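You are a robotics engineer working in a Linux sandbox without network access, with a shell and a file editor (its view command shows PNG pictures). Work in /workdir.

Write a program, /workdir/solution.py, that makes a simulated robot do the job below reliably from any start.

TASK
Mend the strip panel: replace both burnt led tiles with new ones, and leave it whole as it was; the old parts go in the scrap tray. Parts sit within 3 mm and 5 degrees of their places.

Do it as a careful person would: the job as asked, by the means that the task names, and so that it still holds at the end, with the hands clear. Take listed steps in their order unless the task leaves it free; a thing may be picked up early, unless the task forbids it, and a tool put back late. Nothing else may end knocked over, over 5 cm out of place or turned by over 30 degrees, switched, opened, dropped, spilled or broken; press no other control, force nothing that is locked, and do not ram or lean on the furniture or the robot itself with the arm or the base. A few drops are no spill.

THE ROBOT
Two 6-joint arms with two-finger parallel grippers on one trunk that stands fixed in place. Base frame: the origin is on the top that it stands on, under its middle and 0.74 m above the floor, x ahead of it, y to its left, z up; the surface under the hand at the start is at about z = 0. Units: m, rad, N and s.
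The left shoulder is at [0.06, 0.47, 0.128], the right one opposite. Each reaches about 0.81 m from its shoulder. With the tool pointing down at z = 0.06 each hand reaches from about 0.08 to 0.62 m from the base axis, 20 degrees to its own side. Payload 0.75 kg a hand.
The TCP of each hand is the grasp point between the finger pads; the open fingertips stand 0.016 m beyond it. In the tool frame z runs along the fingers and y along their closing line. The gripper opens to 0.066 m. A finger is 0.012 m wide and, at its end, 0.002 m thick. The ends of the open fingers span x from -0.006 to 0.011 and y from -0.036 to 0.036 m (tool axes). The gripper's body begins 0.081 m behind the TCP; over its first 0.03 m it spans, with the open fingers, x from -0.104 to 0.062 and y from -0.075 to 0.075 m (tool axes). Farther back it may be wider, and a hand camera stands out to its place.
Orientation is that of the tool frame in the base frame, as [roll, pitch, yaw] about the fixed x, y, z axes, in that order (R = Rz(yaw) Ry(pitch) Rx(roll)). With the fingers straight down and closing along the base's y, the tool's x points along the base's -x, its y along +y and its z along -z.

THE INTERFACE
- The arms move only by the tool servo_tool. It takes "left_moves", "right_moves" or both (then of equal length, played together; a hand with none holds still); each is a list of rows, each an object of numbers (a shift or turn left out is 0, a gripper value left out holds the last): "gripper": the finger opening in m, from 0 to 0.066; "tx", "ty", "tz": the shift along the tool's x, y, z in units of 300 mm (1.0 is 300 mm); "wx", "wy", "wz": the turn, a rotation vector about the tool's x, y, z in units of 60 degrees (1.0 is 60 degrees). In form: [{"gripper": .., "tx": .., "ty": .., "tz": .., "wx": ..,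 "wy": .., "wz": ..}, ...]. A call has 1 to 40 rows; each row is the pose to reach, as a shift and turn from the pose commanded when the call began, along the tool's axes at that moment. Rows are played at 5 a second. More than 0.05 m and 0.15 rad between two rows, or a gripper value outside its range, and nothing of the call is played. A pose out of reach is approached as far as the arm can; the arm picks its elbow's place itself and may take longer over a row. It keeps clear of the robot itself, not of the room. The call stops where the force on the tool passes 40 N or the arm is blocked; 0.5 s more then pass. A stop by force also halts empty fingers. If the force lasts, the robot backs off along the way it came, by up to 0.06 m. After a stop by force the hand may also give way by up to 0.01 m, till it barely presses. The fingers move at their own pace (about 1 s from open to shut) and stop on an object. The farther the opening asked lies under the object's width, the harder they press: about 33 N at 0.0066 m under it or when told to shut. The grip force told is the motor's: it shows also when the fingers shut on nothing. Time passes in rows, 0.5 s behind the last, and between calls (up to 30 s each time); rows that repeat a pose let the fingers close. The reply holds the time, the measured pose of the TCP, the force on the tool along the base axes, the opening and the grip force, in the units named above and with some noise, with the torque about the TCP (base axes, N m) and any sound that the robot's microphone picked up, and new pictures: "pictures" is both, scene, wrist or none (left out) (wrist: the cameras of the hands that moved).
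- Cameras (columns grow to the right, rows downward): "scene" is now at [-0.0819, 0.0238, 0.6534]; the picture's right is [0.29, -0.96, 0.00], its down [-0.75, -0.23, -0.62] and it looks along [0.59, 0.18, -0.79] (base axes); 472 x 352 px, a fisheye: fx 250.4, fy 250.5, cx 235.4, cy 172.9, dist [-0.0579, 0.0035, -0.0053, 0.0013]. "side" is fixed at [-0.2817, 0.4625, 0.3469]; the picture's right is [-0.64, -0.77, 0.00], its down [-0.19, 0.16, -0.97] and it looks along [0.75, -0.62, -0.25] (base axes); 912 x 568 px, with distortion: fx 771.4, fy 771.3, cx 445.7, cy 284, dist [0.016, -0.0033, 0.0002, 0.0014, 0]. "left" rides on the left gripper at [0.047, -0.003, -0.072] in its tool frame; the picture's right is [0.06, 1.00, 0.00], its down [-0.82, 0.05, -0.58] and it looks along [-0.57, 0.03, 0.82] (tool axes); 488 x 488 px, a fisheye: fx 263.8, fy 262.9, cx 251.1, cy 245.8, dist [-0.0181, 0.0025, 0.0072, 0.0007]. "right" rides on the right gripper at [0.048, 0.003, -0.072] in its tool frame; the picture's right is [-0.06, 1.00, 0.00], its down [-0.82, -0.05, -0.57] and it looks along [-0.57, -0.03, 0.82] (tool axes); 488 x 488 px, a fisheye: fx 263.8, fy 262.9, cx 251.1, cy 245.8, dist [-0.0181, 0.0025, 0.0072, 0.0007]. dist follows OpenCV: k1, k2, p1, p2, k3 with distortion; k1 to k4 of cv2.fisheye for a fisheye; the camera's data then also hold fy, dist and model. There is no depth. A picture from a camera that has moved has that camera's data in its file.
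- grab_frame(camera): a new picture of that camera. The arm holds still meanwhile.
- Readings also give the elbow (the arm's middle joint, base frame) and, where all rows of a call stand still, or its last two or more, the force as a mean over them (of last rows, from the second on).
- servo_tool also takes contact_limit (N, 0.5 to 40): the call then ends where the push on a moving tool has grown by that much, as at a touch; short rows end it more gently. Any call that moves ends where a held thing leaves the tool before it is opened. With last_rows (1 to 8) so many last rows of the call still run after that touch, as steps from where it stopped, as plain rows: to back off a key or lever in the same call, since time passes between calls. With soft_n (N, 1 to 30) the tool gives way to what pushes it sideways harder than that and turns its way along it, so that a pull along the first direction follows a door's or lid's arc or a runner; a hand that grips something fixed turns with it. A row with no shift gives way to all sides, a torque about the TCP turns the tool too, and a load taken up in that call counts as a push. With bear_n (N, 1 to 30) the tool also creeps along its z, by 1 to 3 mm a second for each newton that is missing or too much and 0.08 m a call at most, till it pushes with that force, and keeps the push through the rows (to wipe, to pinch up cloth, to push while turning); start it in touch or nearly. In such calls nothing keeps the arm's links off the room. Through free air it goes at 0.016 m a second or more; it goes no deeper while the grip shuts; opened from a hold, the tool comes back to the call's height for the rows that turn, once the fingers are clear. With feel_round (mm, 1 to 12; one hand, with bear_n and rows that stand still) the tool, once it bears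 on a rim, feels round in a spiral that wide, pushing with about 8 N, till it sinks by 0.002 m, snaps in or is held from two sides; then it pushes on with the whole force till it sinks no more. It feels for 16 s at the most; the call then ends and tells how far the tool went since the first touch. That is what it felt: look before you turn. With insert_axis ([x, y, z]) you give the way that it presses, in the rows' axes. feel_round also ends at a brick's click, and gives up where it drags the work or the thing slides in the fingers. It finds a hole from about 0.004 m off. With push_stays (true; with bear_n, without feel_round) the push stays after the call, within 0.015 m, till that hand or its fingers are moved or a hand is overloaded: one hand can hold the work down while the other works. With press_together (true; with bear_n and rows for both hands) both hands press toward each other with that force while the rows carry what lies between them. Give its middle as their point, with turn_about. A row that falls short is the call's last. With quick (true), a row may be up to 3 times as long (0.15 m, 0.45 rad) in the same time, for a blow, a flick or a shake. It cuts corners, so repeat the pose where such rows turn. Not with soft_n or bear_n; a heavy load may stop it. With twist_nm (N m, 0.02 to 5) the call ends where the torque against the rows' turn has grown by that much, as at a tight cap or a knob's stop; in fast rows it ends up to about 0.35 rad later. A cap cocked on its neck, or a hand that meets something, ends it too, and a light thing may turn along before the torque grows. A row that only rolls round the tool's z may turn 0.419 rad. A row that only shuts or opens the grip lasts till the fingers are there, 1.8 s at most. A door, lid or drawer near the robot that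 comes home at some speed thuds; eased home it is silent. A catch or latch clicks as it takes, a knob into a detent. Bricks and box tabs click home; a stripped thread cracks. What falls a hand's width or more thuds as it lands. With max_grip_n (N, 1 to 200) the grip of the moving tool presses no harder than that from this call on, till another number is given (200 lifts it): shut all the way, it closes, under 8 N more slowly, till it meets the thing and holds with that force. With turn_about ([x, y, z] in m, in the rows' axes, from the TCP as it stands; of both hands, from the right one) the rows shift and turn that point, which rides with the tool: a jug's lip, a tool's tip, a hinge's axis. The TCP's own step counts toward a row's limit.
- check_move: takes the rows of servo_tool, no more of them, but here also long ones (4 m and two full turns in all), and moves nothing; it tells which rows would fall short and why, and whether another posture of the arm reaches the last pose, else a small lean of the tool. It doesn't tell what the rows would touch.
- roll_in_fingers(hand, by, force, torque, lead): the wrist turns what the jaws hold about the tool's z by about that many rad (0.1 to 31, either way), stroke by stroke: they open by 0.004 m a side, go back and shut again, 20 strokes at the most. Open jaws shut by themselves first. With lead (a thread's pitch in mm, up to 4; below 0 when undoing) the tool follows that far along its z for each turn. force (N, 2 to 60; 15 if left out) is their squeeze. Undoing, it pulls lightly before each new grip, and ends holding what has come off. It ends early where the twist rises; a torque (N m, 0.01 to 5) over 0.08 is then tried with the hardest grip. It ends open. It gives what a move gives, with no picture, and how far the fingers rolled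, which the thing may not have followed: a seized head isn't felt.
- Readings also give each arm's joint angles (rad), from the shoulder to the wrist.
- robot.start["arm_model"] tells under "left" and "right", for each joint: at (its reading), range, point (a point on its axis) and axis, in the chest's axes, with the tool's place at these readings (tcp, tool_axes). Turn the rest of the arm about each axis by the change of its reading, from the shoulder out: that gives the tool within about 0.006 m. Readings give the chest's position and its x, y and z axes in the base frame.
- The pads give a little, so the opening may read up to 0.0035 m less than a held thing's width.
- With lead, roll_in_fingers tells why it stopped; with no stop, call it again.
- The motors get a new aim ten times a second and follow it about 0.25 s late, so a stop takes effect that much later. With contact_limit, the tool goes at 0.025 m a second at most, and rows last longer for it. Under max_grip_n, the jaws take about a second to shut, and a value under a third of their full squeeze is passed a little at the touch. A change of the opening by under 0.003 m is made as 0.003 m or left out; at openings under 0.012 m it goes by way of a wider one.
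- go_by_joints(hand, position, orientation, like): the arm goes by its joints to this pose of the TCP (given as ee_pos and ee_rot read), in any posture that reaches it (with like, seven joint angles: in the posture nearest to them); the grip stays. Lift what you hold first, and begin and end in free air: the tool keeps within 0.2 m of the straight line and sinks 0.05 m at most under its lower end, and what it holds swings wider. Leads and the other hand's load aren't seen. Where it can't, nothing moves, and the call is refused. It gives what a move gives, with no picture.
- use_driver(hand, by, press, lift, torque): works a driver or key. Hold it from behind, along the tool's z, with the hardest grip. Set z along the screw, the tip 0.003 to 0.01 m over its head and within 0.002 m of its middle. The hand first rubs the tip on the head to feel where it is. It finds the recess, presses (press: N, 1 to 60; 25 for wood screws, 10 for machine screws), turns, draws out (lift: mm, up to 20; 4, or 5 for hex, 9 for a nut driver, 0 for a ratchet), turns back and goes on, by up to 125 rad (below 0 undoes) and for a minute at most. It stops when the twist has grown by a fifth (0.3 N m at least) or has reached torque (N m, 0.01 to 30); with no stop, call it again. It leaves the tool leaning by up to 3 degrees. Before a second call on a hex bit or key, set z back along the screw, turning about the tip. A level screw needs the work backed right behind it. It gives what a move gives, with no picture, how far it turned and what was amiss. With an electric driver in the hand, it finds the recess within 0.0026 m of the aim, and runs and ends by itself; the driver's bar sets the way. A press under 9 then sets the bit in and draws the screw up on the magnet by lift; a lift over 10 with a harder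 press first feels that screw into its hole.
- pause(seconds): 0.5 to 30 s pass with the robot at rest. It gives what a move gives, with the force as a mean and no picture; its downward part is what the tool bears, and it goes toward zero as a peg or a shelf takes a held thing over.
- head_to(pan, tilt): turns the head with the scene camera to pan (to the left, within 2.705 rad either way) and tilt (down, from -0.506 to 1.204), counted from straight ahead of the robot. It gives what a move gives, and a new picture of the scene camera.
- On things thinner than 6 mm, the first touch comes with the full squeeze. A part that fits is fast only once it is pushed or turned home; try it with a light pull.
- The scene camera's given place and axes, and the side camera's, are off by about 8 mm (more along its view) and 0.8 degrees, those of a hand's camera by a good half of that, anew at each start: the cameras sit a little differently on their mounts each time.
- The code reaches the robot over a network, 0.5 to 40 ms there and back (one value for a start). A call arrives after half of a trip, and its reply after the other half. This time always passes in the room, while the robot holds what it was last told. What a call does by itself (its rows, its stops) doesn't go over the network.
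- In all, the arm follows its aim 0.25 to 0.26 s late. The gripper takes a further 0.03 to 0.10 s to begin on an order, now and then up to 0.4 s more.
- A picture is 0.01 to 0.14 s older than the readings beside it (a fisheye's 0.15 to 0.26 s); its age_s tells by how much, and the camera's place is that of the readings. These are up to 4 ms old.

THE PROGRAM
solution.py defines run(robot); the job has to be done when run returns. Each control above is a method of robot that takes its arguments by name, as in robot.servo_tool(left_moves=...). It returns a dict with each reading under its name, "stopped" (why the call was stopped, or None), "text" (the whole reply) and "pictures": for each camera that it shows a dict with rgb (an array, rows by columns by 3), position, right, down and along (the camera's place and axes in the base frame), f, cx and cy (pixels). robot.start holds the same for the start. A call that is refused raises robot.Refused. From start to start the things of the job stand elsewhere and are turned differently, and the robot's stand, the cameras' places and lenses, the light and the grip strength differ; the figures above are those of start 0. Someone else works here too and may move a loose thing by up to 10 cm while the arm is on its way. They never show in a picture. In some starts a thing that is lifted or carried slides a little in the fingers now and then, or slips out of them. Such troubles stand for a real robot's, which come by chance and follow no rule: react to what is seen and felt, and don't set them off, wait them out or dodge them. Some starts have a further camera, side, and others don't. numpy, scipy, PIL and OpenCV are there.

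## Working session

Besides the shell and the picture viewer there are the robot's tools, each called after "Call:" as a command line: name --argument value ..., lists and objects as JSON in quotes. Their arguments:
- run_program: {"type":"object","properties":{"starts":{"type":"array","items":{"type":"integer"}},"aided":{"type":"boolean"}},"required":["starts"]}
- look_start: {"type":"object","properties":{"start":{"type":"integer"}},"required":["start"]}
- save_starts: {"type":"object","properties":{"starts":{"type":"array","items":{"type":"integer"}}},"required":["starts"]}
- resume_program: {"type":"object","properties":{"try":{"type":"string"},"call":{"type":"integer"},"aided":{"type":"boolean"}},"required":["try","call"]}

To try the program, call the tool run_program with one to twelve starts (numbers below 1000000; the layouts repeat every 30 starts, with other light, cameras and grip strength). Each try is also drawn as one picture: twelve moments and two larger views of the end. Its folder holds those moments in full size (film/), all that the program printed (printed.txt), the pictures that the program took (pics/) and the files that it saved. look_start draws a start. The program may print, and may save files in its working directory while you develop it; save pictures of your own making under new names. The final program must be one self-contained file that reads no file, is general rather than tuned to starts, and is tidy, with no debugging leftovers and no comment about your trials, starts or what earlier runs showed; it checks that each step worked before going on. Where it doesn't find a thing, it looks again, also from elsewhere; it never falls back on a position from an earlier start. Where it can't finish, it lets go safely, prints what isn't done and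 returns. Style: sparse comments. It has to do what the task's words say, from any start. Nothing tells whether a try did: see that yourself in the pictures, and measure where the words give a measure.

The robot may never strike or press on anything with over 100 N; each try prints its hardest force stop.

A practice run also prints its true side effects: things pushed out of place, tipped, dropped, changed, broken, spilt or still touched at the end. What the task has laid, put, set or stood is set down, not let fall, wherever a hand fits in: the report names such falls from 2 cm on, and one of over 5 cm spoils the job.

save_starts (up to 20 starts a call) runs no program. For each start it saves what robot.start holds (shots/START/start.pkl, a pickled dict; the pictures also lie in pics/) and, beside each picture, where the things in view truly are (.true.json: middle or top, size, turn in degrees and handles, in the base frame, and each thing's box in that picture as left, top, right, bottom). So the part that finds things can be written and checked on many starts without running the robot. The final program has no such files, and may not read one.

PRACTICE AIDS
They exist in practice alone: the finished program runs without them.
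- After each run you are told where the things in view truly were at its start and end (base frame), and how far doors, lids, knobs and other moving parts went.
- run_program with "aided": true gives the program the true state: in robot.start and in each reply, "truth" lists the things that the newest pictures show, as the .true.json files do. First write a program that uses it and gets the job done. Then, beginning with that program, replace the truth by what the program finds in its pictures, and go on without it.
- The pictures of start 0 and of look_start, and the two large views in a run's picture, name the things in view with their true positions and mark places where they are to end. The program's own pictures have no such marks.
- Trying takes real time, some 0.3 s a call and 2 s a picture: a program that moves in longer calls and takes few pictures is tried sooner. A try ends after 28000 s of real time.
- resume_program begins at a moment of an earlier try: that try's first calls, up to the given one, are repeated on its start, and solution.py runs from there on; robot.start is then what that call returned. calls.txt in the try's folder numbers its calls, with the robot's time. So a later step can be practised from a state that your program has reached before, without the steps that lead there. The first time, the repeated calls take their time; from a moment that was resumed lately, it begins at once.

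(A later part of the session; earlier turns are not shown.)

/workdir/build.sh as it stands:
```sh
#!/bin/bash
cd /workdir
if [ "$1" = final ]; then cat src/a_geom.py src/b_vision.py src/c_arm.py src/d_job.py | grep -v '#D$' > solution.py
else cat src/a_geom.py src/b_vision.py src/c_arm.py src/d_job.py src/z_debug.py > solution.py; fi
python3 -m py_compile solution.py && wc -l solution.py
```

```bash
cd /workdir; cat src/b_vision.py; cat dev/sum.sh dev/lg.sh dev/mp.py dev/ed.py
```

```text
class View:
    """A fisheye picture with its camera's pose T."""

    def __init__(self, pic):
        self.rgb = np.asarray(pic["rgb"])
        u, _, vt = np.linalg.svd(np.c_[pic["right"], pic["down"], pic["along"]])
        self.T = pose(u @ vt, pic["position"])
        self.f = np.array([pic["f"], pic.get("fy", pic["f"])])
        self.c = np.array([pic["cx"], pic["cy"]])
        self.k = np.asarray(pic.get("dist", np.zeros(4)), float)

    def project(self, P):
        r = np.maximum(np.hypot(P[..., 0], P[..., 1]), 1e-9)
        t = np.minimum(np.arctan2(r, P[..., 2]), 1.5)
        return P[..., :2] * (t * np.polyval(np.r_[self.k[3::-1], 1], t * t) / r)[..., None] * self.f + self.c

    def pixels(self, T, P):
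        return self.project(apply(inv(self.T) @ T, P))

    def flat(self, T, half, res):
        """The picture laid on the plane z = 0 of frame T, round its origin."""
        x, y = np.meshgrid(np.arange(-half[0], half[0], res), np.arange(-half[1], half[1], res))
        px = self.pixels(T, np.dstack([x, y, 0 * x])).astype(np.float32)
        return cv2.remap(self.rgb, px[..., 0], px[..., 1], cv2.INTER_CUBIC).astype(np.float32)

    def behind(self, T, P, screens, margin):
        """Which points P of frame T lie behind one of the rectangles (pose, size)."""
        hidden = np.zeros(len(P), bool)
        for S, size in screens:
            eye, Q = apply(inv(S), self.T[:3, 3]), apply(inv(S) @ T, P)
            hit = eye + (Q - eye) * (eye[2] / (eye[2] - Q[:, 2]))[:, None]
            hidden |= (abs(hit[:, :2]) < size / 2 + margin).all(1)
        return hidden

    def plain(self, T, P):
        """Which points P of frame T are well inside the picture and seen from above."""
        ray = apply(inv(T), self.T[:3, 3]) - P
        inside = np.linalg.norm(self.pixels(T, P) - self.c, axis=1) < 0.47 * len(self.rgb)
        return inside & (ray[:, 2] > 0.75 * np.linalg.norm(ray, axis=1))


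def find_dots(view, T, half, screens, res=0.6 * MM):
    grey = view.flat(T, half, res).min(2)
    wide = cv2.GaussianBlur(grey, (0, 0), 2.2 * MM / res)
    d = cv2.GaussianBlur(grey, (0, 0), 0.8 * MM / res) - wide
    top = (d >= cv2.dilate(d, np.ones((7, 7), np.uint8))) & (d > 0.05 * (wide + 25))
    top[[0, -1]] = top[:, [0, -1]] = False
    y, x = np.nonzero(top)
    dx, dy = (d[y, x + 1] - d[y, x - 1]) / 2, (d[y + 1, x] - d[y - 1, x]) / 2
    xx, yy = d[y, x + 1] + d[y, x - 1] - 2 * d[y, x], d[y + 1, x] + d[y - 1, x] - 2 * d[y, x]
    xy = (d[y + 1, x + 1] + d[y - 1, x - 1] - d[y + 1, x - 1] - d[y - 1, x + 1]) / 4
    det = xx * yy - xy * xy
    rounded = det > 0.14 * (xx + yy) ** 2
    det = np.where(rounded, det, 1)
    x, y = x - np.clip((yy * dx - xy * dy) / det, -1, 1), y - np.clip((xx * dy - xy * dx) / det, -1, 1)
    P = np.c_[x * res - half[0], y * res - half[1], 0 * x][rounded]
    return P[~view.behind(T, P, screens, 2 * MM)]


def lattices(P, least=12):
    """Groups dots into square lattices, largest first: (whole-number places, indices into P)."""
    if len(P) < least:
        return []
    tree = cKDTree(P)
    dist, near = tree.query(P, 5)
    used, found = np.zeros(len(P), bool), []
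    for s in np.argsort(dist[:, 4] / dist[:, 1]):
        if used[s] or not 0.7 * PITCH < dist[s, 1] < 1.3 * PITCH or dist[s, 4] > 1.3 * dist[s, 1]:
            continue
        v = P[near[s, 1:]] - P[s]
        v = v[np.argsort((np.arctan2(v[:, 1], v[:, 0]) + np.pi / 4) % (2 * np.pi))]
        if np.linalg.norm(v[:2] + v[2:], axis=1).max() > 0.2 * PITCH:
            continue
        cells, mine, todo = {(0, 0): s}, {s}, [((0, 0), (v[:2] - v[2:]) / 2)]
        while todo:
            (i, j), basis = todo.pop(0)
            for axis, sign in ((0, 1), (0, -1), (1, 1), (1, -1)):
                key = (i + sign * (axis == 0), j + sign * (axis == 1))
                if key in cells:
                    continue
                miss, n = tree.query(P[cells[i, j]] + sign * basis[axis])
                if miss < 0.2 * PITCH and n not in mine and not used[n]:
                    new = basis.copy()
                    new[axis] = 0.7 * basis[axis] + 0.3 * sign * (P[n] - P[cells[i, j]])
                    cells[key] = n
                    mine.add(n)
                    todo.append((key, new))
        cells = {(i, j): n for (i, j), n in cells.items()
                 if any({(i + a, j), (i, j + b), (i + a, j + b)} <= cells.keys() for a in (1, -1) for b in (1, -1))}
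        if len(cells) >= least:
            ids = np.array(list(cells.values()))
            used[ids] = True
            found.append((np.array(list(cells)), ids))
    return sorted(found, key=lambda f: -len(f[1]))


def sites(ij, shape):
    return np.c_[(ij - (np.array(shape) - 1) / 2) * PITCH, np.zeros(len(ij))]


def fit_pose(view, T, P, px, prior, trust):
    """The pose near T that puts points P at pixels px; trust is the weight of the prior's tilt."""
    def misses(e):
        X = shift(T, e)
        return np.r_[(view.pixels(X, P) - px).ravel(), trust * (X - prior)[:2, 2]]

    return shift(T, least_squares(misses, np.zeros(6), x_scale=[MM] * 3 + [0.02] * 3, loss="soft_l1", f_scale=0.3).x)


def find_grids(view, prior, pattern, reach, screens=(), trust=0):
    """Finds a pattern of dots within reach rows of the pose prior: yields its pose and the dots seen."""
    shape = np.array(pattern.shape) + 2 * reach
    half = (shape / 2 + 0.5) * PITCH
    P = find_dots(view, prior, half, screens)
    for ij, ids in sorted(lattices(P[:, :2]), key=lambda found: abs(len(found[1]) - pattern.size))[:3]:
        a, b = (ij - ij.mean(0)) @ [1, 1j], (P[ids] - P[ids].mean(0)) @ [1, 1j, 0]
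        T = prior @ level(*P[ids].mean(0), np.angle(np.vdot(a, b)))
        Q = sites(ij - ij.mean(0), (1, 1))
        T = fit_pose(view, T, Q, view.pixels(prior, P[ids]), prior, trust)
        corner = sites(np.zeros((1, 2)), shape)[0]
        middle = apply(inv(T), prior[:3, 3])
        middle = Q[0] - corner + np.round((middle - Q[0] + corner) / PITCH) * PITCH
        T = T @ level(middle[0], middle[1], 0)

        dots = find_dots(view, T, half, screens)
        ij = np.round((dots - corner)[:, :2] / PITCH).astype(int)
        on = (np.linalg.norm(dots - sites(ij, shape), axis=1) < 0.15 * PITCH) & ((ij >= 0) & (ij < shape)).all(1)
        dots, ij = dots[on], ij[on]
        found = np.zeros(shape, bool)
        found[tuple(ij.T)] = True
        every = sites(np.argwhere(np.ones(shape)), shape)
        plain = (view.plain(T, every) & ~view.behind(T, every, screens, 3.5 * MM)).reshape(shape)
        score = correlate2d(np.where(found, 0.5 + 0.5 * plain, -0.8 * plain), pattern, "valid")
        away = abs(np.indices(score.shape) - reach)
        score -= (3 * (away > 0) + 0.1 * away).sum(0)
        first = np.array(np.unravel_index(score.argmax(), score.shape))
        seen = found[first[0]:, first[1]:][:8, :pattern.shape[1]] & pattern
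        if seen.sum() >= 24:
            where = np.zeros((*shape, 3))
            where[tuple(ij.T)] = dots
            ij = np.argwhere(seen)
            px = view.pixels(T, where[tuple((ij + first).T)])
            T = T @ level(*(first - reach) * PITCH, 0)
            yield fit_pose(view, T, sites(ij, pattern.shape), px, prior, trust), seen


def find_mount(views, told):
    """Where a hand's camera truly sits, from the outline of the open fingers."""
    view = views[0]
    grey = cv2.GaussianBlur(np.max([v.rgb.max(2) for v in views], 0).astype(np.float32), (0, 0), 0.7)
    corners = np.array([[17.8, 53.3, -30], [8.1, 34.9, 16], [8.1, 33, 16], [-1.8, 33, 16], [-20.5, 37.8, -40]]) * MM
    edges = ((0, np.linspace(0.05, 0.9, 12)), (2, np.linspace(0.2, 0.8, 6)), (3, np.linspace(0.08, 0.98, 12)))
    P = np.array([corners[k] + t * (corners[k + 1] - corners[k]) for k, ts in edges for t in ts])
    D = np.array([corners[k + 1] - corners[k] for k, ts in edges for _ in ts])
    side = np.repeat([1, -1], len(P))
    P, D = np.r_[P, P * [1, -1, 1]], np.r_[D, D * [1, -1, 1]]

    def at(px):
        return map_coordinates(grey, [px[..., 1], px[..., 0]], order=1, mode="nearest")

    def outline(e):
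        X = inv(shift(told, e))
        px = view.project(apply(X, P))
        t = view.project(apply(X, P + 0.01 * D)) - px
        return px, np.c_[-t[:, 1], t[:, 0]] * (side / np.linalg.norm(t, axis=1))[:, None]

    normal = outline(np.zeros(6))[1]
    moves = np.stack(np.meshgrid(*[np.arange(-16, 17, 2) * MM] * 3), -1).reshape(-1, 3)
    px = view.project(apply(inv(told), P)[None] - (moves @ told[:3, :3])[:, None])
    score = np.clip(np.log((at(px + 5 * normal) + 15) / (at(px - 5 * normal) + 15)), 0, 0.7).mean(1)
    e = np.r_[moves[score.argmax()], 0, 0, 0]
    for reach in (8, 3, 3):
        px, normal = outline(e)
        steps = np.arange(-reach, reach + 0.1, 0.25)
        scan = px[:, None] + steps[None, :, None] * normal[:, None]
        rise = at(scan + normal[:, None]) - at(scan - normal[:, None])
        edge, ok = px + steps[rise.argmax(1), None] * normal, rise.max(1) > 8
        e = least_squares(lambda e: np.r_[((outline(e)[0] - edge) * normal).sum(1)[ok], e / np.repeat([0.01, 0.003], 3)],
                          e, loss="cauchy", f_scale=0.6, x_scale=[MM] * 3 + [0.01] * 3).x
    return shift(told, e)


def scorch(view, T):
    """How much of the tile at T shows red, in LEDs' worth."""
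    rgb = view.flat(T, TILE / 2 - MM, MM) + 4
    return (rgb[..., 0] > 1.7 * rgb[..., 1] + 4).sum() / 10


class TopView:
    """A picture laid on a level plane and sorted by colour against the table's."""

    def __init__(self, view, frame, half, res):
        self.frame, self.half, self.res = frame, np.array(half), res
        rgb = cv2.GaussianBlur(view.flat(frame, half, res), (0, 0), 1) + 4
        green = rgb[..., 1]
        table = np.median(rgb[green >= 0.6 * np.percentile(green[green >= min(12, green.max())], 75)], 0)
        shade = np.log(rgb / table)
        self.dark = shade[..., 2] < -0.55
        self.red = rgb[..., 0] > 1.7 * green + 4
        self.black = (shade[..., 2] < -1.2) & ~self.red
        self.thing = self.dark | (shade[..., 0] - shade[..., 2] > max(0.5 * np.log(table[2] / table[0]), 0.1))

    def cells(self, P):
        return (apply(inv(self.frame), P)[..., :2] + self.half) / self.res

    def sample(self, image, P):
        c = self.cells(P)
        return map_coordinates(image, [c[..., 1], c[..., 0]], order=1, mode="nearest")

    def patch(self, T, size):
        corners = self.cells(apply(T, np.array([[1, 1, 0], [1, -1, 0], [-1, -1, 0], [-1, 1, 0]]) * np.r_[size / 2, 0]))
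        return cv2.fillConvexPoly(np.zeros(self.dark.shape, np.uint8), np.round(corners).astype(np.int32), 1) > 0

    def boxes(self, yes, unsure, size, span, most=1, around=10 * MM):
        """The best places of a rectangle that is filled by yes and has none of it around: (score, pose)."""
        evidence = np.where(unsure, 0, np.where(yes, 1, -1)).astype(np.float32)
        n = int((np.hypot(*size) / 2 + around) / self.res) + 1
        u, v = np.meshgrid(*[np.arange(-n, n + 1) * self.res] * 2)
        best, turned = np.full(evidence.shape, -9.0), np.zeros(evidence.shape)
        for yaw in np.arange(-span, span, 1.5 * self.res / max(size)):
            c, s = np.cos(yaw), np.sin(yaw)
            out = np.maximum(abs(u * c + v * s) - size[0] / 2, abs(v * c - u * s) - size[1] / 2)
            inside = np.clip(0.5 - out / self.res, 0, 1)
            ring = np.clip(0.5 - (out - around) / self.res, 0, 1) - inside
            score = cv2.filter2D(evidence, -1, inside / inside.sum() - ring / ring.sum(), borderType=cv2.BORDER_CONSTANT)
            turned[score > best] = yaw
            best = np.maximum(best, score)
        found = []
        for _ in range(most):
            y, x = np.unravel_index(best.argmax(), best.shape)
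            T = self.frame @ level(x * self.res - self.half[0], y * self.res - self.half[1], 0, turned[y, x])
            found.append((best[y, x] / 2, T))
            best[self.patch(T, size + 25 * MM)] = -9
        return found


class Survey(TopView):
    """The work area as the head sees it."""

    def __init__(self, view, panel=None):
        super().__init__(view, level(0.3, 0, 12 * MM), (0.33, 0.56), 2.5 * MM)
        nothing = np.zeros_like(self.red)
        score, self.tray = self.boxes(self.red, nothing, TRAY + [12 * MM, 0], np.pi / 2)[0]
        if score < 0.4:
            self.tray = None
        if panel is None:
            score, panel = self.boxes(self.dark & ~self.red, self.thing & ~self.dark, PANEL, np.pi / 2)[0]
            panel = raised(panel, PANEL_Z - panel[2, 3]) if score > 0.55 else None
        self.panel = panel
        known = nothing if panel is None else self.patch(panel, PANEL + [8 * MM, 0])
        if self.tray is not None:
            known = known | self.patch(self.tray, TRAY + [24 * MM, 12 * MM])
        disc = cv2.getStructuringElement(cv2.MORPH_ELLIPSE, (31, 31))
        tall = cv2.morphologyEx((self.thing & ~known).astype(np.uint8), cv2.MORPH_CLOSE, np.ones((5, 5)))
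        tall = cv2.morphologyEx(tall, cv2.MORPH_OPEN, disc) > 0
        self.headroom = (distance_transform_edt(~tall) - distance_transform_edt(tall)) * self.res
        self.unsure = known | tall
        self.busy = cv2.morphologyEx(self.thing.astype(np.uint8), cv2.MORPH_OPEN, np.ones((3, 3))) > 0

    def loose(self, size):
        """Places where a part of this size may lie on the table."""
        span = np.pi / 4 if size[0] == size[1] else np.pi / 2
        found = self.boxes(self.thing, self.unsure, size + 5 * MM, span, 6)
        return [(score, raised(T, LOOSE_Z - T[2, 3])) for score, T in found if score > 0.45]

    def room(self, without=None):
        """The distance from each place to the nearest thing."""
        return distance_transform_edt(~self.busy if without is None else ~self.busy | self.patch(*without)) * self.res

#!/bin/bash
# key lines of a run's logs
for d in /workdir/runs/$1_start${2:-*}; do echo "== $(basename $d)"; grep -E "${3:-STEP|SETBACK|ENTRY|>>|Error|DONE}" $d/log.txt | cut -c1-${4:-130}; done
#!/bin/bash
# lg.sh RUN_startS from to [exclude regex]
awk -v a=$2 -v b=$3 '$1>=a && $1<=b' /workdir/runs/$1/log.txt | grep -v -E "${4:-  dn|  up|  pull|  press}" | cut -c1-${5:-125}
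import sys,pickle,cv2,numpy as np
# mp.py cols scale RUN start:call ...
cols=int(sys.argv[1]); sc=float(sys.argv[2]); ims=[]; C={}
for a in sys.argv[4:]:
    s,n=a.split(':'); n=int(n)
    if s not in C: C={s:pickle.load(open('/workdir/runs/%s_start%s/log.pkl'%(sys.argv[3],s),'rb'))}
    L=C[s]
    while n<len(L)-1 and not L[n][2].get('pictures'): n+=1
    while not L[n][2].get('pictures'): n-=1
    a=np.asarray(list(L[n][2]['pictures'].values())[0]['rgb'])[...,::-1]
    a=cv2.copyMakeBorder(a,0,488-a.shape[0],0,488-a.shape[1],0)
    a=cv2.resize(a,None,fx=sc,fy=sc,interpolation=cv2.INTER_AREA if sc<1 else cv2.INTER_CUBIC); cv2.putText(a,'%s:%d'%(s,n),(3,14),0,0.5,(0,255,255),1); ims.append(a)
while len(ims)%cols: ims.append(0*ims[0])
cv2.imwrite('/workdir/tmp/a.png',np.vstack([np.hstack(ims[i:i+cols]) for i in range(0,len(ims),cols)]))
def sub(path, *pairs):
    path='/workdir/src/'+path
    s=open(path).read()
    for a,b in pairs:
        assert s.count(a)==1,(path,a,s.count(a))
        s=s.replace(a,b)
    open(path,'w').write(s)
def cut(path, start, end, new):
    path='/workdir/src/'+path
    s=open(path).read()
    assert s.count(start)==1,(start,s.count(start))
    i=s.index(start); j=s.index(end,i) if end else len(s)
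    open(path,'w').write(s[:i]+new+s[j:])
```

View /workdir/start0/pics/000_scene.png

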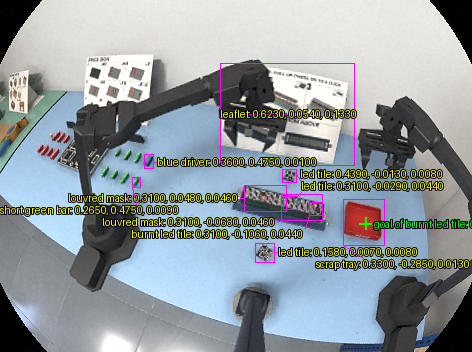

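```bash
cd /workdir; ./build.sh; ls runs | tail -3; df -h /workdir | tail -1; du -sh runs
```

```text
1309 solution.py
021_start127
021_start129
021_start131
/dev/vda        252G  5.7G   76G   7% /
3.2G	runs
```

Call:
run_program --starts '[120,123,125,126,129]'

```text
start 120: the program ran to its end; ended at 179 s after 147 calls; force stops 0; side effects: none; picture: runs/022_start120/film.png
truly, at the start (base frame, m): led tile middle [0.31, 0.086, 0.044], turned -90.0 degrees; led tile middle [0.439, -0.013, 0.008], turned -6.0 degrees; led tile middle [0.31, 0.009, 0.044], turned -90.0 degrees; led tile middle [0.31, -0.029, 0.044], turned -90.0 degrees; led tile middle [0.31, -0.068, 0.044], turned -90.0 degrees; led tile middle [0.158, 0.007, 0.008], turned -18.0 degrees; louvred mask middle [0.31, 0.048, 0.046], turned -90.0 degrees; louvred mask middle [0.31, -0.068, 0.046], turned -90.0 degrees; burnt led tile middle [0.31, 0.048, 0.044], turned -90.0 degrees; burnt led tile middle [0.31, -0.106, 0.044], turned -90.0 degrees; scrap tray inside top [0.33, -0.285, 0.004], turned -90.0 degrees; scrap tray middle [0.33, -0.285, 0.013], turned -90.0 degrees; leaflet middle [0.623, 0.054, 0.133], turned -85.0 degrees
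truly, at the end (base frame, m): led tile middle [0.31, 0.086, 0.044], turned -90.0 degrees; led tile middle [0.439, -0.013, 0.008], turned -6.0 degrees; led tile middle [0.31, 0.009, 0.044], turned -90.0 degrees; led tile middle [0.31, -0.029, 0.044], turned -90.0 degrees; led tile middle [0.31, -0.068, 0.044], turned -90.0 degrees; led tile middle [0.158, 0.007, 0.008], turned -18.0 degrees; louvred mask middle [0.31, 0.048, 0.046], turned -90.0 degrees; louvred mask middle [0.219, 0.101, 0.01], turned -92.0 degrees; burnt led tile middle [0.31, 0.048, 0.044], turned -90.0 degrees; burnt led tile middle [0.31, -0.106, 0.044], turned -90.0 degrees; scrap tray inside top [0.33, -0.285, 0.004], turned -90.0 degrees; blue driver middle [0.36, 0.475, 0.01], turned -89.0 degrees; short green bar middle [0.265, 0.475, 0.009], turned -2.0 degrees; long green bar middle [0.362, 0.525, 0.009], turned -88.0 degrees; long green bar middle [0.265, 0.525, 0.009], turned -94.0 degrees; long green bar middle [0.362, 0.575, 0.009], turned -91.0 degrees
120 [['take off mask 1', 'set_down travel', 0.15], ['fit a new tile 5', 'line_up travel', 0.5]]
Stopped: there is no clear place on the table. Not done: take off mask 1, scrap tile 1, fit a new tile 1, put back mask 1, take off mask 2, scrap tile 5, fit a new tile 5, put back mask 2
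UNFINISHED [' 46 put_aside the part slipped out of the fingers', ' 84 put_aside something lies where the part is to go', ' 90 put_aside something lies where the part is to go', ' 97 put_aside something lies where the part is to go', '103 put_aside something lies where the part is to go', '109 put_aside something lies where the part is to go', '120 put_aside something lies where the part is to go', '130 put_aside something lies where the part is to go', '130 put_aside there is no clear place on the table', '130 put_aside there is no clear place on the table', '130 put_aside there is no clear place on the table', '130 put_aside there is no clear place on the table'] real 391 s

start 123: the program ran to its end; ended at 1729 s after 1775 calls; force stops 16, the hardest at 43 N; side effects: none; picture: runs/022_start123/film.png
truly, at the start (base frame, m): led tile middle [0.31, 0.036, 0.044], turned -90.0 degrees; led tile middle [0.392, 0.075, 0.008], turned -153.0 degrees; led tile middle [0.31, -0.041, 0.044], turned -90.0 degrees; led tile middle [0.31, -0.079, 0.044], turned -90.0 degrees; led tile middle [0.31, -0.118, 0.044], turned -90.0 degrees; led tile middle [0.152, 0.231, 0.008], turned -34.0 degrees; louvred mask middle [0.31, -0.002, 0.046], turned -90.0 degrees; louvred mask middle [0.31, -0.118, 0.046], turned -90.0 degrees; burnt led tile middle [0.31, -0.002, 0.044], turned -90.0 degrees; burnt led tile middle [0.31, -0.156, 0.044], turned -90.0 degrees; scrap tray inside top [0.33, -0.335, 0.004], turned -90.0 degrees; leaflet middle [0.57, -0.062, 0.133], turned -89.0 degrees; scrap tray middle [0.33, -0.335, 0.013], turned -90.0 degrees; blue driver middle [0.36, 0.425, 0.01], turned -89.0 degrees; short green bar middle [0.265,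 0.425, 0.009], turned -2.0 degrees
truly, at the end (base frame, m): led tile middle [0.31, 0.036, 0.044], turned -90.0 degrees; led tile middle [0.31, -0.002, 0.044], turned 90.0 degrees; led tile middle [0.31, -0.041, 0.044], turned -90.0 degrees; led tile middle [0.31, -0.079, 0.044], turned -90.0 degrees; led tile middle [0.31, -0.118, 0.044], turned -90.0 degrees; led tile middle [0.31, -0.156, 0.044], turned 90.0 degrees; louvred mask middle [0.31, -0.003, 0.062], turned -90.0 degrees; louvred mask middle [0.31, -0.118, 0.046], turned -90.0 degrees; burnt led tile middle [0.332, -0.367, 0.012], turned -90.0 degrees; burnt led tile middle [0.33, -0.308, 0.012], turned 0.0 degrees; scrap tray inside top [0.33, -0.335, 0.004], turned -90.0 degrees; long green bar middle [0.362, 0.475, 0.009], turned -88.0 degrees; blue driver middle [0.36, 0.425, 0.01], turned -89.0 degrees; long green bar middle [0.362, 0.525, 0.009], turned -91.0 degrees; long green bar middle [0.265, 0.475, 0.009], turned -94.0 degrees; short green bar middle [0.265, 0.525, 0.009], turned -4.0 degrees
123 [['scrap tile 1', 'scrap travel', 0.5], ['put back mask 2', 'line_up move -travel', 0.9]]
Stopped: a move was refused: row 1 steps farther than a row can; nothing moved. Not done: put back mask 2
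UNFINISHED [' 82 scrap the part slipped out of the fingers', '431 fit the part slipped out of the fingers', '521 fit a move was refused: row 1 steps farther than a row c', '620 fit a move was refused: row 1 steps farther than a row c', '769 fit a move was refused: row 1 steps farther than a row c', '868 fit a move was refused: row 1 steps farther than a row c', '1015 fit a move was refused: row 1 steps farther than a row ', '1118 fit a move was refused: row 1 steps farther than a row ', '1216 fit a move was refused: row 1 steps farther than a row ', '1253 fit the part in the fingers cannot be made out', '1472 fit the part does not go in', '1657 fit a move was refused: row 1 steps farther than a row '] real 4347 s

start 125: the program ran to its end; ended at 710 s after 669 calls; force stops 0; side effects: none; picture: runs/022_start125/film.png
truly, at the start (base frame, m): led tile middle [0.31, 0.086, 0.044], turned -90.0 degrees; led tile middle [0.416, -0.022, 0.008], turned -93.0 degrees; led tile middle [0.31, 0.009, 0.044], turned -90.0 degrees; led tile middle [0.31, -0.029, 0.044], turned -90.0 degrees; led tile middle [0.31, -0.068, 0.044], turned -90.0 degrees; led tile middle [0.214, 0.015, 0.008], turned -166.0 degrees; louvred mask middle [0.31, 0.048, 0.046], turned -90.0 degrees; louvred mask middle [0.31, -0.068, 0.046], turned -90.0 degrees; burnt led tile middle [0.31, 0.048, 0.044], turned -90.0 degrees; burnt led tile middle [0.31, -0.106, 0.044], turned -90.0 degrees; scrap tray inside top [0.33, -0.285, 0.004], turned -90.0 degrees; scrap tray middle [0.33, -0.285, 0.013], turned -90.0 degrees; leaflet middle [0.609, -0.018, 0.133], turned -100.0 degrees; blue driver middle [0.36, 0.475, 0.01], turned -89.0 degrees; short green bar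 middle [0.265, 0.475, 0.009], turned -2.0 degrees
truly, at the end (base frame, m): led tile middle [0.31, 0.086, 0.044], turned -90.0 degrees; led tile middle [0.31, -0.106, 0.044], turned -90.0 degrees; led tile middle [0.31, 0.009, 0.044], turned -90.0 degrees; led tile middle [0.31, -0.029, 0.044], turned -90.0 degrees; led tile middle [0.31, -0.068, 0.044], turned -90.0 degrees; led tile middle [0.311, -0.099, 0.06], turned 83.0 degrees; louvred mask middle [0.31, 0.048, 0.046], turned -90.0 degrees; louvred mask middle [0.242, -0.074, 0.01], turned -90.0 degrees; burnt led tile middle [0.31, 0.048, 0.044], turned -90.0 degrees; burnt led tile middle [0.328, -0.257, 0.012], turned -90.0 degrees; scrap tray inside top [0.33, -0.285, 0.004], turned -90.0 degrees; blue driver middle [0.36, 0.475, 0.01], turned -89.0 degrees; long green bar middle [0.362, 0.525, 0.009], turned -88.0 degrees; short green bar middle [0.265, 0.475, 0.009], turned -2.0 degrees; long green bar middle [0.265, 0.525, 0.009], turned -94.0 degrees; long green bar middle [0.362, 0.575, 0.009], turned -91.0 degrees
125 [['fit a new tile 1', 'line_up move -travel', 0.9], ['take off mask 2', 'draw', 0.0]]
Stopped: there is no clear place on the table. Not done: put back mask 1, take off mask 2, scrap tile 5, fit a new tile 5, put back mask 2
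UNFINISHED ['135 fit the part slipped out of the fingers', '213 fit the plug is crosswise to its socket', '327 fit the part does not go in', "372 fit the panel's LEDs are not in sight", "410 fit the panel's LEDs are not in sight", '485 fit the part does not go in', "524 fit the panel's LEDs are not in sight", "565 fit the panel's LEDs are not in sight", "607 fit the panel's LEDs are not in sight", "639 fit the panel's LEDs are not in sight", '639 fit there is no clear place on the table', '639 fit there is no clear place on the table'] real 1648 s

start 126: the program ran to its end; ended at 490 s after 460 calls; force stops 0; side effects: none; picture: runs/022_start126/film.png
truly, at the start (base frame, m): led tile middle [0.26, 0.086, 0.044], turned -90.0 degrees; led tile middle [0.353, 0.245, 0.008], turned -121.0 degrees; led tile middle [0.26, 0.009, 0.044], turned -90.0 degrees; led tile middle [0.26, -0.029, 0.044], turned -90.0 degrees; led tile middle [0.26, -0.068, 0.044], turned -90.0 degrees; led tile middle [0.342, -0.102, 0.008], turned -53.0 degrees; louvred mask middle [0.26, 0.048, 0.046], turned -90.0 degrees; louvred mask middle [0.26, -0.068, 0.046], turned -90.0 degrees; burnt led tile middle [0.26, 0.048, 0.044], turned -90.0 degrees; burnt led tile middle [0.26, -0.106, 0.044], turned -90.0 degrees; scrap tray inside top [0.28, -0.285, 0.004], turned -90.0 degrees; leaflet middle [0.536, 0.001, 0.133], turned -88.0 degrees; scrap tray middle [0.28, -0.285, 0.013], turned -90.0 degrees
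truly, at the end (base frame, m): led tile middle [0.26, 0.086, 0.044], turned -90.0 degrees; led tile middle [0.26, 0.048, 0.044], turned -90.0 degrees; led tile middle [0.26, 0.009, 0.044], turned -90.0 degrees; led tile middle [0.26, -0.029, 0.044], turned -90.0 degrees; led tile middle [0.26, -0.068, 0.044], turned -90.0 degrees; led tile middle [0.26, -0.106, 0.044], turned -90.0 degrees; louvred mask middle [0.26, 0.048, 0.046], turned -90.0 degrees; louvred mask middle [0.26, -0.068, 0.046], turned -90.0 degrees; burnt led tile middle [0.283, -0.316, 0.012], turned 0.0 degrees; burnt led tile middle [0.282, -0.257, 0.012], turned -90.0 degrees; scrap tray inside top [0.28, -0.285, 0.004], turned -90.0 degrees; blue driver middle [0.31, 0.475, 0.01], turned -89.0 degrees; long green bar middle [0.312, 0.525, 0.009], turned -88.0 degrees; black visor middle [0.395, 0.585, 0.021], turned -88.0 degrees; long green bar middle [0.312, 0.575, 0.009], turned -91.0 degrees; short green bar middle [0.215, 0.475, 0.009], turned -2.0 degrees
126 [['fit a new tile 1', 'line_up hover', 0.8], ['scrap tile 5', 'scrap travel', 0.6]]
DONE ['132 fit the part slipped out of the fingers', '309 scrap the part slipped out of the fingers'] real 1107 s

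start 129: the program ran to its end; ended at 677 s after 652 calls; force stops 0; side effects: none; picture: runs/022_start129/film.png
truly, at the start (base frame, m): led tile middle [0.31, 0.086, 0.044], turned -90.0 degrees; led tile middle [0.391, 0.181, 0.008], turned -139.0 degrees; led tile middle [0.31, 0.009, 0.044], turned -90.0 degrees; led tile middle [0.31, -0.029, 0.044], turned -90.0 degrees; led tile middle [0.31, -0.068, 0.044], turned -90.0 degrees; led tile middle [0.475, 0.17, 0.008], turned 9.0 degrees; louvred mask middle [0.31, 0.048, 0.046], turned -90.0 degrees; louvred mask middle [0.31, -0.068, 0.046], turned -90.0 degrees; burnt led tile middle [0.31, 0.048, 0.044], turned -90.0 degrees; burnt led tile middle [0.31, -0.106, 0.044], turned -90.0 degrees; scrap tray inside top [0.33, -0.285, 0.004], turned -90.0 degrees; scrap tray middle [0.33, -0.285, 0.013], turned -90.0 degrees; leaflet middle [0.577, -0.125, 0.133], turned -81.0 degrees; blue driver middle [0.36, 0.475, 0.01], turned -89.0 degrees; short green bar middle [0.265, 0.475, 0.009], turned -2.0 degrees
truly, at the end (base frame, m): led tile middle [0.31, 0.086, 0.044], turned -90.0 degrees; led tile middle [0.31, -0.106, 0.044], turned 90.0 degrees; led tile middle [0.31, 0.009, 0.044], turned -90.0 degrees; led tile middle [0.31, -0.029, 0.044], turned -90.0 degrees; led tile middle [0.31, -0.068, 0.044], turned -90.0 degrees; led tile middle [0.31, 0.048, 0.044], turned 90.0 degrees; louvred mask middle [0.31, 0.048, 0.046], turned -90.0 degrees; louvred mask middle [0.31, -0.068, 0.046], turned -90.0 degrees; burnt led tile middle [0.329, -0.316, 0.012], turned -90.0 degrees; burnt led tile middle [0.331, -0.257, 0.012], turned -90.0 degrees; scrap tray inside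 top [0.33, -0.285, 0.004], turned -90.0 degrees; blue driver middle [0.36, 0.475, 0.01], turned -89.0 degrees; long green bar middle [0.362, 0.525, 0.009], turned -88.0 degrees; short green bar middle [0.265, 0.475, 0.009], turned -2.0 degrees; long green bar middle [0.362, 0.575, 0.009], turned -91.0 degrees; long green bar middle [0.265, 0.525, 0.009], turned -94.0 degrees
129 [['fit a new tile 1', 'pick nudge -sink', 0.9], ['fit a new tile 5', 'line_up move -travel', 0.3]]
DONE ['131 fit the part slipped out of the fingers', '214 fit the plug is crosswise to its socket', '445 fit the part slipped out of the fingers', '506 fit the plug is crosswise to its socket'] real 1520 s
```

```bash
cd /workdir; dev/lg.sh 022_start120 40 100 "  up|  pull|  press" | head -90
```

```text
 45 spot 1.041 [0.21 -0.11 0.018] -0.412
 45 INJECT take off mask 1 set_down travel 0.150 [0.284 -0.077 0.101]
 46 SETBACK put_aside the part slipped out of the fingers
 46 plan 0.000 0.000 right right
 49 spy mask 0.232 [56.8 -20.6 -54.0|0.0 0.0 0.0]
 51 loose
 52 loose
 52 plan 0.000 0.000 right right
 55 sight right [-0.1 4.3 0.4|-0.1 0.0 0.1] [2 9 17 64 53 52]
 58 sight right [0.4 4.8 -0.2|-0.0 -0.0 -0.0] [6 7 26 64 53 43]
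 59   dn [-0.4 0.1 22.0|-0.1 0.2 0.7] [-0.5 -0.4 1.5]
 60   dn [-0.5 0.6 16.8|-0.2 -0.1 0.1] [0.1 0.0 2.2]
 61   dn [-0.9 0.4 12.7|-0.2 -0.1 0.2] [0.9 -0.5 2.1]
 62   dn [-0.9 0.6 8.0|-0.1 -0.0 0.1] [0.7 -0.7 0.9]
 63   dn [-0.9 0.8 4.5|-0.3 0.1 0.1] [-1.0 -0.1 1.4]
 64   dn [1.4 -0.1 3.7|-0.6 -0.5 0.4] [0.0 -0.5 1.6]
 65   dn [0.4 -0.4 0.8|-0.8 -0.3 0.5] [-0.7 -0.8 1.1]
 67 seize 0.044
 77 spot 1.057 [0.21 -0.11 0.018] -0.412
 80 gauge 159 [2.7 -12.2 12.1|-9.8 11.3 0.2] 777777777777777777755367
 81   dn [-2.1 4.9 17.3|1.0 1.2 2.0] [-0.6 0.1 1.5]
 82   dn [-0.3 1.6 11.8|0.5 0.8 0.6] [0.6 0.4 1.8]
 83   dn [-0.4 1.3 10.5|0.5 0.6 0.7] [-0.8 -3.1 13.9]
 83   dn [-0.4 1.3 10.5|0.5 0.6 0.7] [-0.8 -3.1 13.9]
 83 lower [-0.4 1.3 10.5|0.5 0.6 0.7] 2 [-0.8 -3.1 13.9]
 84 SETBACK put_aside something lies where the part is to go
 84 spot 2.553 [0.12 -0.16 0.018] -0.412
 87 gauge 162 [-0.1 -0.1 0.9|0.1 -0.0 -0.0] 777777777777777777777555
 88   dn [-3.2 1.8 13.3|0.3 0.1 0.8] [0.0 1.4 2.2]
 89   dn [-3.4 1.2 12.1|0.3 0.0 0.5] [-2.3 -6.4 13.6]
 89   dn [-3.4 1.2 12.1|0.3 0.0 0.5] [-2.3 -6.4 13.6]
 89 lower [-3.4 1.2 12.1|0.3 0.0 0.5] 2.200 [-2.3 -6.4 13.6]
 90 SETBACK put_aside something lies where the part is to go
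 90 spot 5.198 [0.46 -0.12 0.018] -0.412
 93 gauge 155 [-0.0 -0.0 0.0|-0.0 -0.1 -0.0] 777777777777776367437777
 94   dn [-1.8 3.6 13.8|0.4 0.1 0.6] [0.2 0.9 1.2]
 95   dn [-1.1 1.8 10.9|-0.1 -0.2 0.5] [-1.5 -0.4 5.3]
 96   dn [-1.0 1.8 10.8|-0.4 -0.5 0.0] [-4.7 -3.8 14.1]
 96   dn [-1.0 1.8 10.8|-0.4 -0.5 0.0] [-4.7 -3.8 14.1]
 96 lower [-1.0 1.8 10.8|-0.4 -0.5 0.0] 2 [-4.7 -3.8 14.1]
 97 SETBACK put_aside something lies where the part is to go
 97 spot 6.920 [0.47 -0.27 0.018] -0.412
100 gauge 168 [-0.0 -0.0 -0.0|0.0 -0.1 -0.0] 777777777777777777777777
```

```bash
cd /workdir; dev/lg.sh 022_start123 425 530 "  up|  pull|  press|  dn" | head -70;  dev/lg.sh 022_start123 505 521 "XXX" | head -40
```

```text
426 seize 0.044
430 gauge 148 [-0.6 0.2 0.5|-0.2 0.3 0.2] 787666666666666666666666
430 sight left [0.3 -0.6 0.1|0.3 -0.5 0.2] [0 0 0 0 40 64]
430 INJECT put back mask 2 line_up move -travel 0.900 [0.31 -0.003 0.108]
431 SETBACK fit the part slipped out of the fingers
431 plan 2.664 1.015 left right
434 spy mask 0.253 [-25.2 25.8 -54.0|0.0 0.0 0.0]
436 loose [0.878 0.197 0.037] [0.47 0.358 -0.403]
436 plan 1.848 0.000 left left
436 plan 6.699 4.298 right right
436 plan 1.848 0.000 left left
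439 spy mask 0.751 [11.5 -9.8 0.0|0.0 0.0 0.0]
439 plan 4.635 2.749 left left
442 spy mask 0.711 [-1.4 -0.3 0.0|0.0 0.0 0.7]
453 seize 0.044
457 gauge 190 [-2.0 -1.3 -13.8|-0.3 0.4 0.5] 888888888888888888778888
457 sight left [0.4 0.0 -0.1|0.0 -0.1 0.1] [0 0 0 0 40 64]
477   touch [0.6 -0.7 2.7|0.2 0.1 0.3] [0.5 -0.9 7.3]
477 ENTRY False [0.6 -0.7 2.7|0.2 0.1 0.3] [0.5 -0.9 7.3]
484    >> stopped in row 1 (left hand): the force on the tool passed its limit at 40 N (the readings are from after the stop)
502 gauge 186 [-0.0 -0.0 0.1|-0.2 0.5 -0.0] 878888888888888877778887
502 sight left [-0.2 0.1 -0.1|0.1 -0.0 0.0] [0 0 0 0 48 64]
521   touch [0.7 -0.7 2.5|0.2 0.2 0.1] [2.9 -3.0 10.2]
521 ENTRY False [0.7 -0.7 2.5|0.2 0.2 0.1] [2.9 -3.0 10.2]
521 SETBACK fit a move was refused: row 1 steps farther than a row can; nothing moved
521 spot 3.938 [0.4 0.19 0.018] 0.347
524 gauge 191 [0.0 0.0 0.1|-0.4 -0.3 -0.0] 888788888888888888888888
505   dn [1.3 -1.7 32.8|-0.0 -0.2 -0.1] [1.4 -0.7 2.3]
506   dn [0.4 -1.3 28.6|0.3 -0.0 -0.1] [0.7 -1.6 2.4]
507   dn [-0.1 -0.3 23.7|0.5 0.1 -0.0] [0.6 -1.8 1.4]
508   dn [0.0 -0.5 23.4|0.4 0.1 -0.0] [0.1 -0.2 1.4]
509   dn [0.1 -0.2 22.2|0.3 0.1 -0.0] [0.4 -1.9 2.5]
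510   dn [-0.0 -0.3 20.8|0.3 -0.0 0.0] [0.3 -1.4 1.6]
510   dn [-0.0 -0.3 20.8|0.3 -0.0 0.0] [0.3 -1.4 1.6]
511   dn [-0.1 -0.3 19.7|0.3 -0.0 0.0] [0.4 -0.9 2.5]
512   dn [0.2 -0.2 18.5|0.3 -0.0 0.0] [0.5 -1.0 2.1]
513   dn [-0.0 -0.4 16.3|0.2 -0.0 0.0] [0.8 -0.9 2.1]
513   dn [-0.0 0.3 16.3|0.2 -0.0 0.0] [0.8 -0.9 2.1]
514   dn [0.5 0.2 11.5|0.2 -0.0 0.1] [0.0 -0.6 1.2]
515   dn [-0.3 -0.2 8.0|0.4 0.3 -0.4] [0.1 -1.3 1.3]
516   dn [0.2 0.2 4.6|0.5 0.1 -0.0] [0.1 -0.9 1.4]
517   dn [0.2 0.3 3.7|0.6 0.2 -0.1] [0.3 1.4 4.2]
518   dn [0.7 -0.5 2.9|0.3 0.1 -0.0] [-0.3 1.2 3.3]
519   dn [0.7 -0.7 2.7|0.2 0.2 0.1] [0.8 -0.2 5.6]
520   dn [0.7 -0.7 2.6|0.2 0.2 0.1] [-0.4 1.2 6.5]
521   dn [0.7 -0.7 2.5|0.2 0.2 0.1] [2.9 -3.0 10.2]
521   touch [0.7 -0.7 2.5|0.2 0.2 0.1] [2.9 -3.0 10.2]
521 ENTRY False [0.7 -0.7 2.5|0.2 0.2 0.1] [2.9 -3.0 10.2]
521 SETBACK fit a move was refused: row 1 steps farther than a row can; nothing moved
521 spot 3.938 [0.4 0.19 0.018] 0.347
```

```bash
cd /workdir; dev/lg.sh 022_start125 128 215 "  up|  pull|  press|  dn" | head -60; python3 dev/mp.py 4 0.7 022 125:137 125:141 120:49 120:80 123:439 123:457 129:134 126:135
```

```text
130 seize 0.037
134 gauge 63 [-0.6 0.0 -0.2|-0.2 -0.3 0.0] 78888888
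134 sight right [0.1 0.2 0.2|0.1 0.0 -0.0] [0 32 0 48 53 64]
134 INJECT fit a new tile 1 line_up move -travel 0.900 [0.313 -0.105 0.1]
135 SETBACK fit the part slipped out of the fingers
135 plan 0.000 0.000 right right
138 spy tile 64 0.000 [-6.5 28.4 16.0|0.1 -0.2 3.1]
138 plan 0.000 0.000 right right
141 spy plug 0.383 [-82.9 14.4 0.0|0.0 0.0 72.0]
143 loose [0.765 0.428 -0.028] [0.559 0.368 0.525] [0.515 0.205 -0.15] [0.512 0.205 -0.08] [0.504 0.365 0.472] [0.493 0.267 0
143 plan 4.412 3.925 right right
143 plan 11.740 0.000 left left
143 plan 0.000 0.000 right right
143 plan 0.000 0.000 right right
143 plan 11.740 0.000 left left
143 plan 12.013 2.462 left left
143 plan 4.412 3.925 right right
146 spy tile 64 0.000 [4.5 0.5 0.1|0.2 -0.3 2.6]
146 plan 4.867 4.379 right right
149 spy tile 64 0.000 [-0.4 0.4 0.1|0.0 0.0 0.1]
149 plan 4.870 4.383 right right
152 spy tile 64 0.000 [0.1 -0.4 -0.1|-0.1 -0.1 0.1]
161 seize 0.037
165 gauge 61 [-2.5 0.3 -0.2|-0.2 0.1 0.0] 58888888
165 sight right [-0.1 0.2 0.0|0.1 0.0 0.0] [0 6 0 49 45 56]
169 sight right [-0.1 -0.3 -0.1|-0.1 -0.0 0.1] [0 4 55 56 45 34]
172   touch [0.5 0.0 25.4|0.9 -0.4 -0.0] [0.7 1.8 9.9]
172 ENTRY True [0.5 0.0 25.4|0.9 -0.4 -0.0] [0.7 1.8 9.9]
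176 gauge 60 [-0.0 0.0 -0.0|0.2 0.0 0.0] 58878888
176 sight right [0.1 4.7 0.2|-0.0 -0.0 -0.1] [0 1 0 64 53 56]
180 sight right [0.0 0.0 -0.4|0.1 -0.0 0.0] [0 4 56 56 46 41]
184   touch [0.6 -0.3 22.8|0.2 -0.1 0.0] [-0.6 -0.9 12.0]
184 ENTRY True [0.6 -0.3 22.8|0.2 -0.1 0.0] [-0.6 -0.9 12.0]
188 gauge 61 [0.0 -0.0 -0.0|-0.1 0.0 -0.0] 58888888
188 sight right [0.0 -4.7 0.2|-0.1 0.1 -0.0] [0 10 0 48 53 64]
192 sight right [-0.5 -0.2 -0.2|-0.0 -0.0 0.1] [0 2 34 56 46 44]
204   touch [-0.2 0.1 5.9|0.5 0.3 0.1] [-0.9 1.6 8.2]
205   wiggle -0.150 [-1.1 -0.9 9.5]
206   wiggle -0.063 [0.2 -0.5 9.9]
206 ENTRY True [0.2 -0.8 5.9|-0.0 0.0 0.1] [0.2 -0.5 9.9]
213 SETBACK fit the plug is crosswise to its socket
213 spot 1.795 [0.21 -0.24 0.018] 0.347
```

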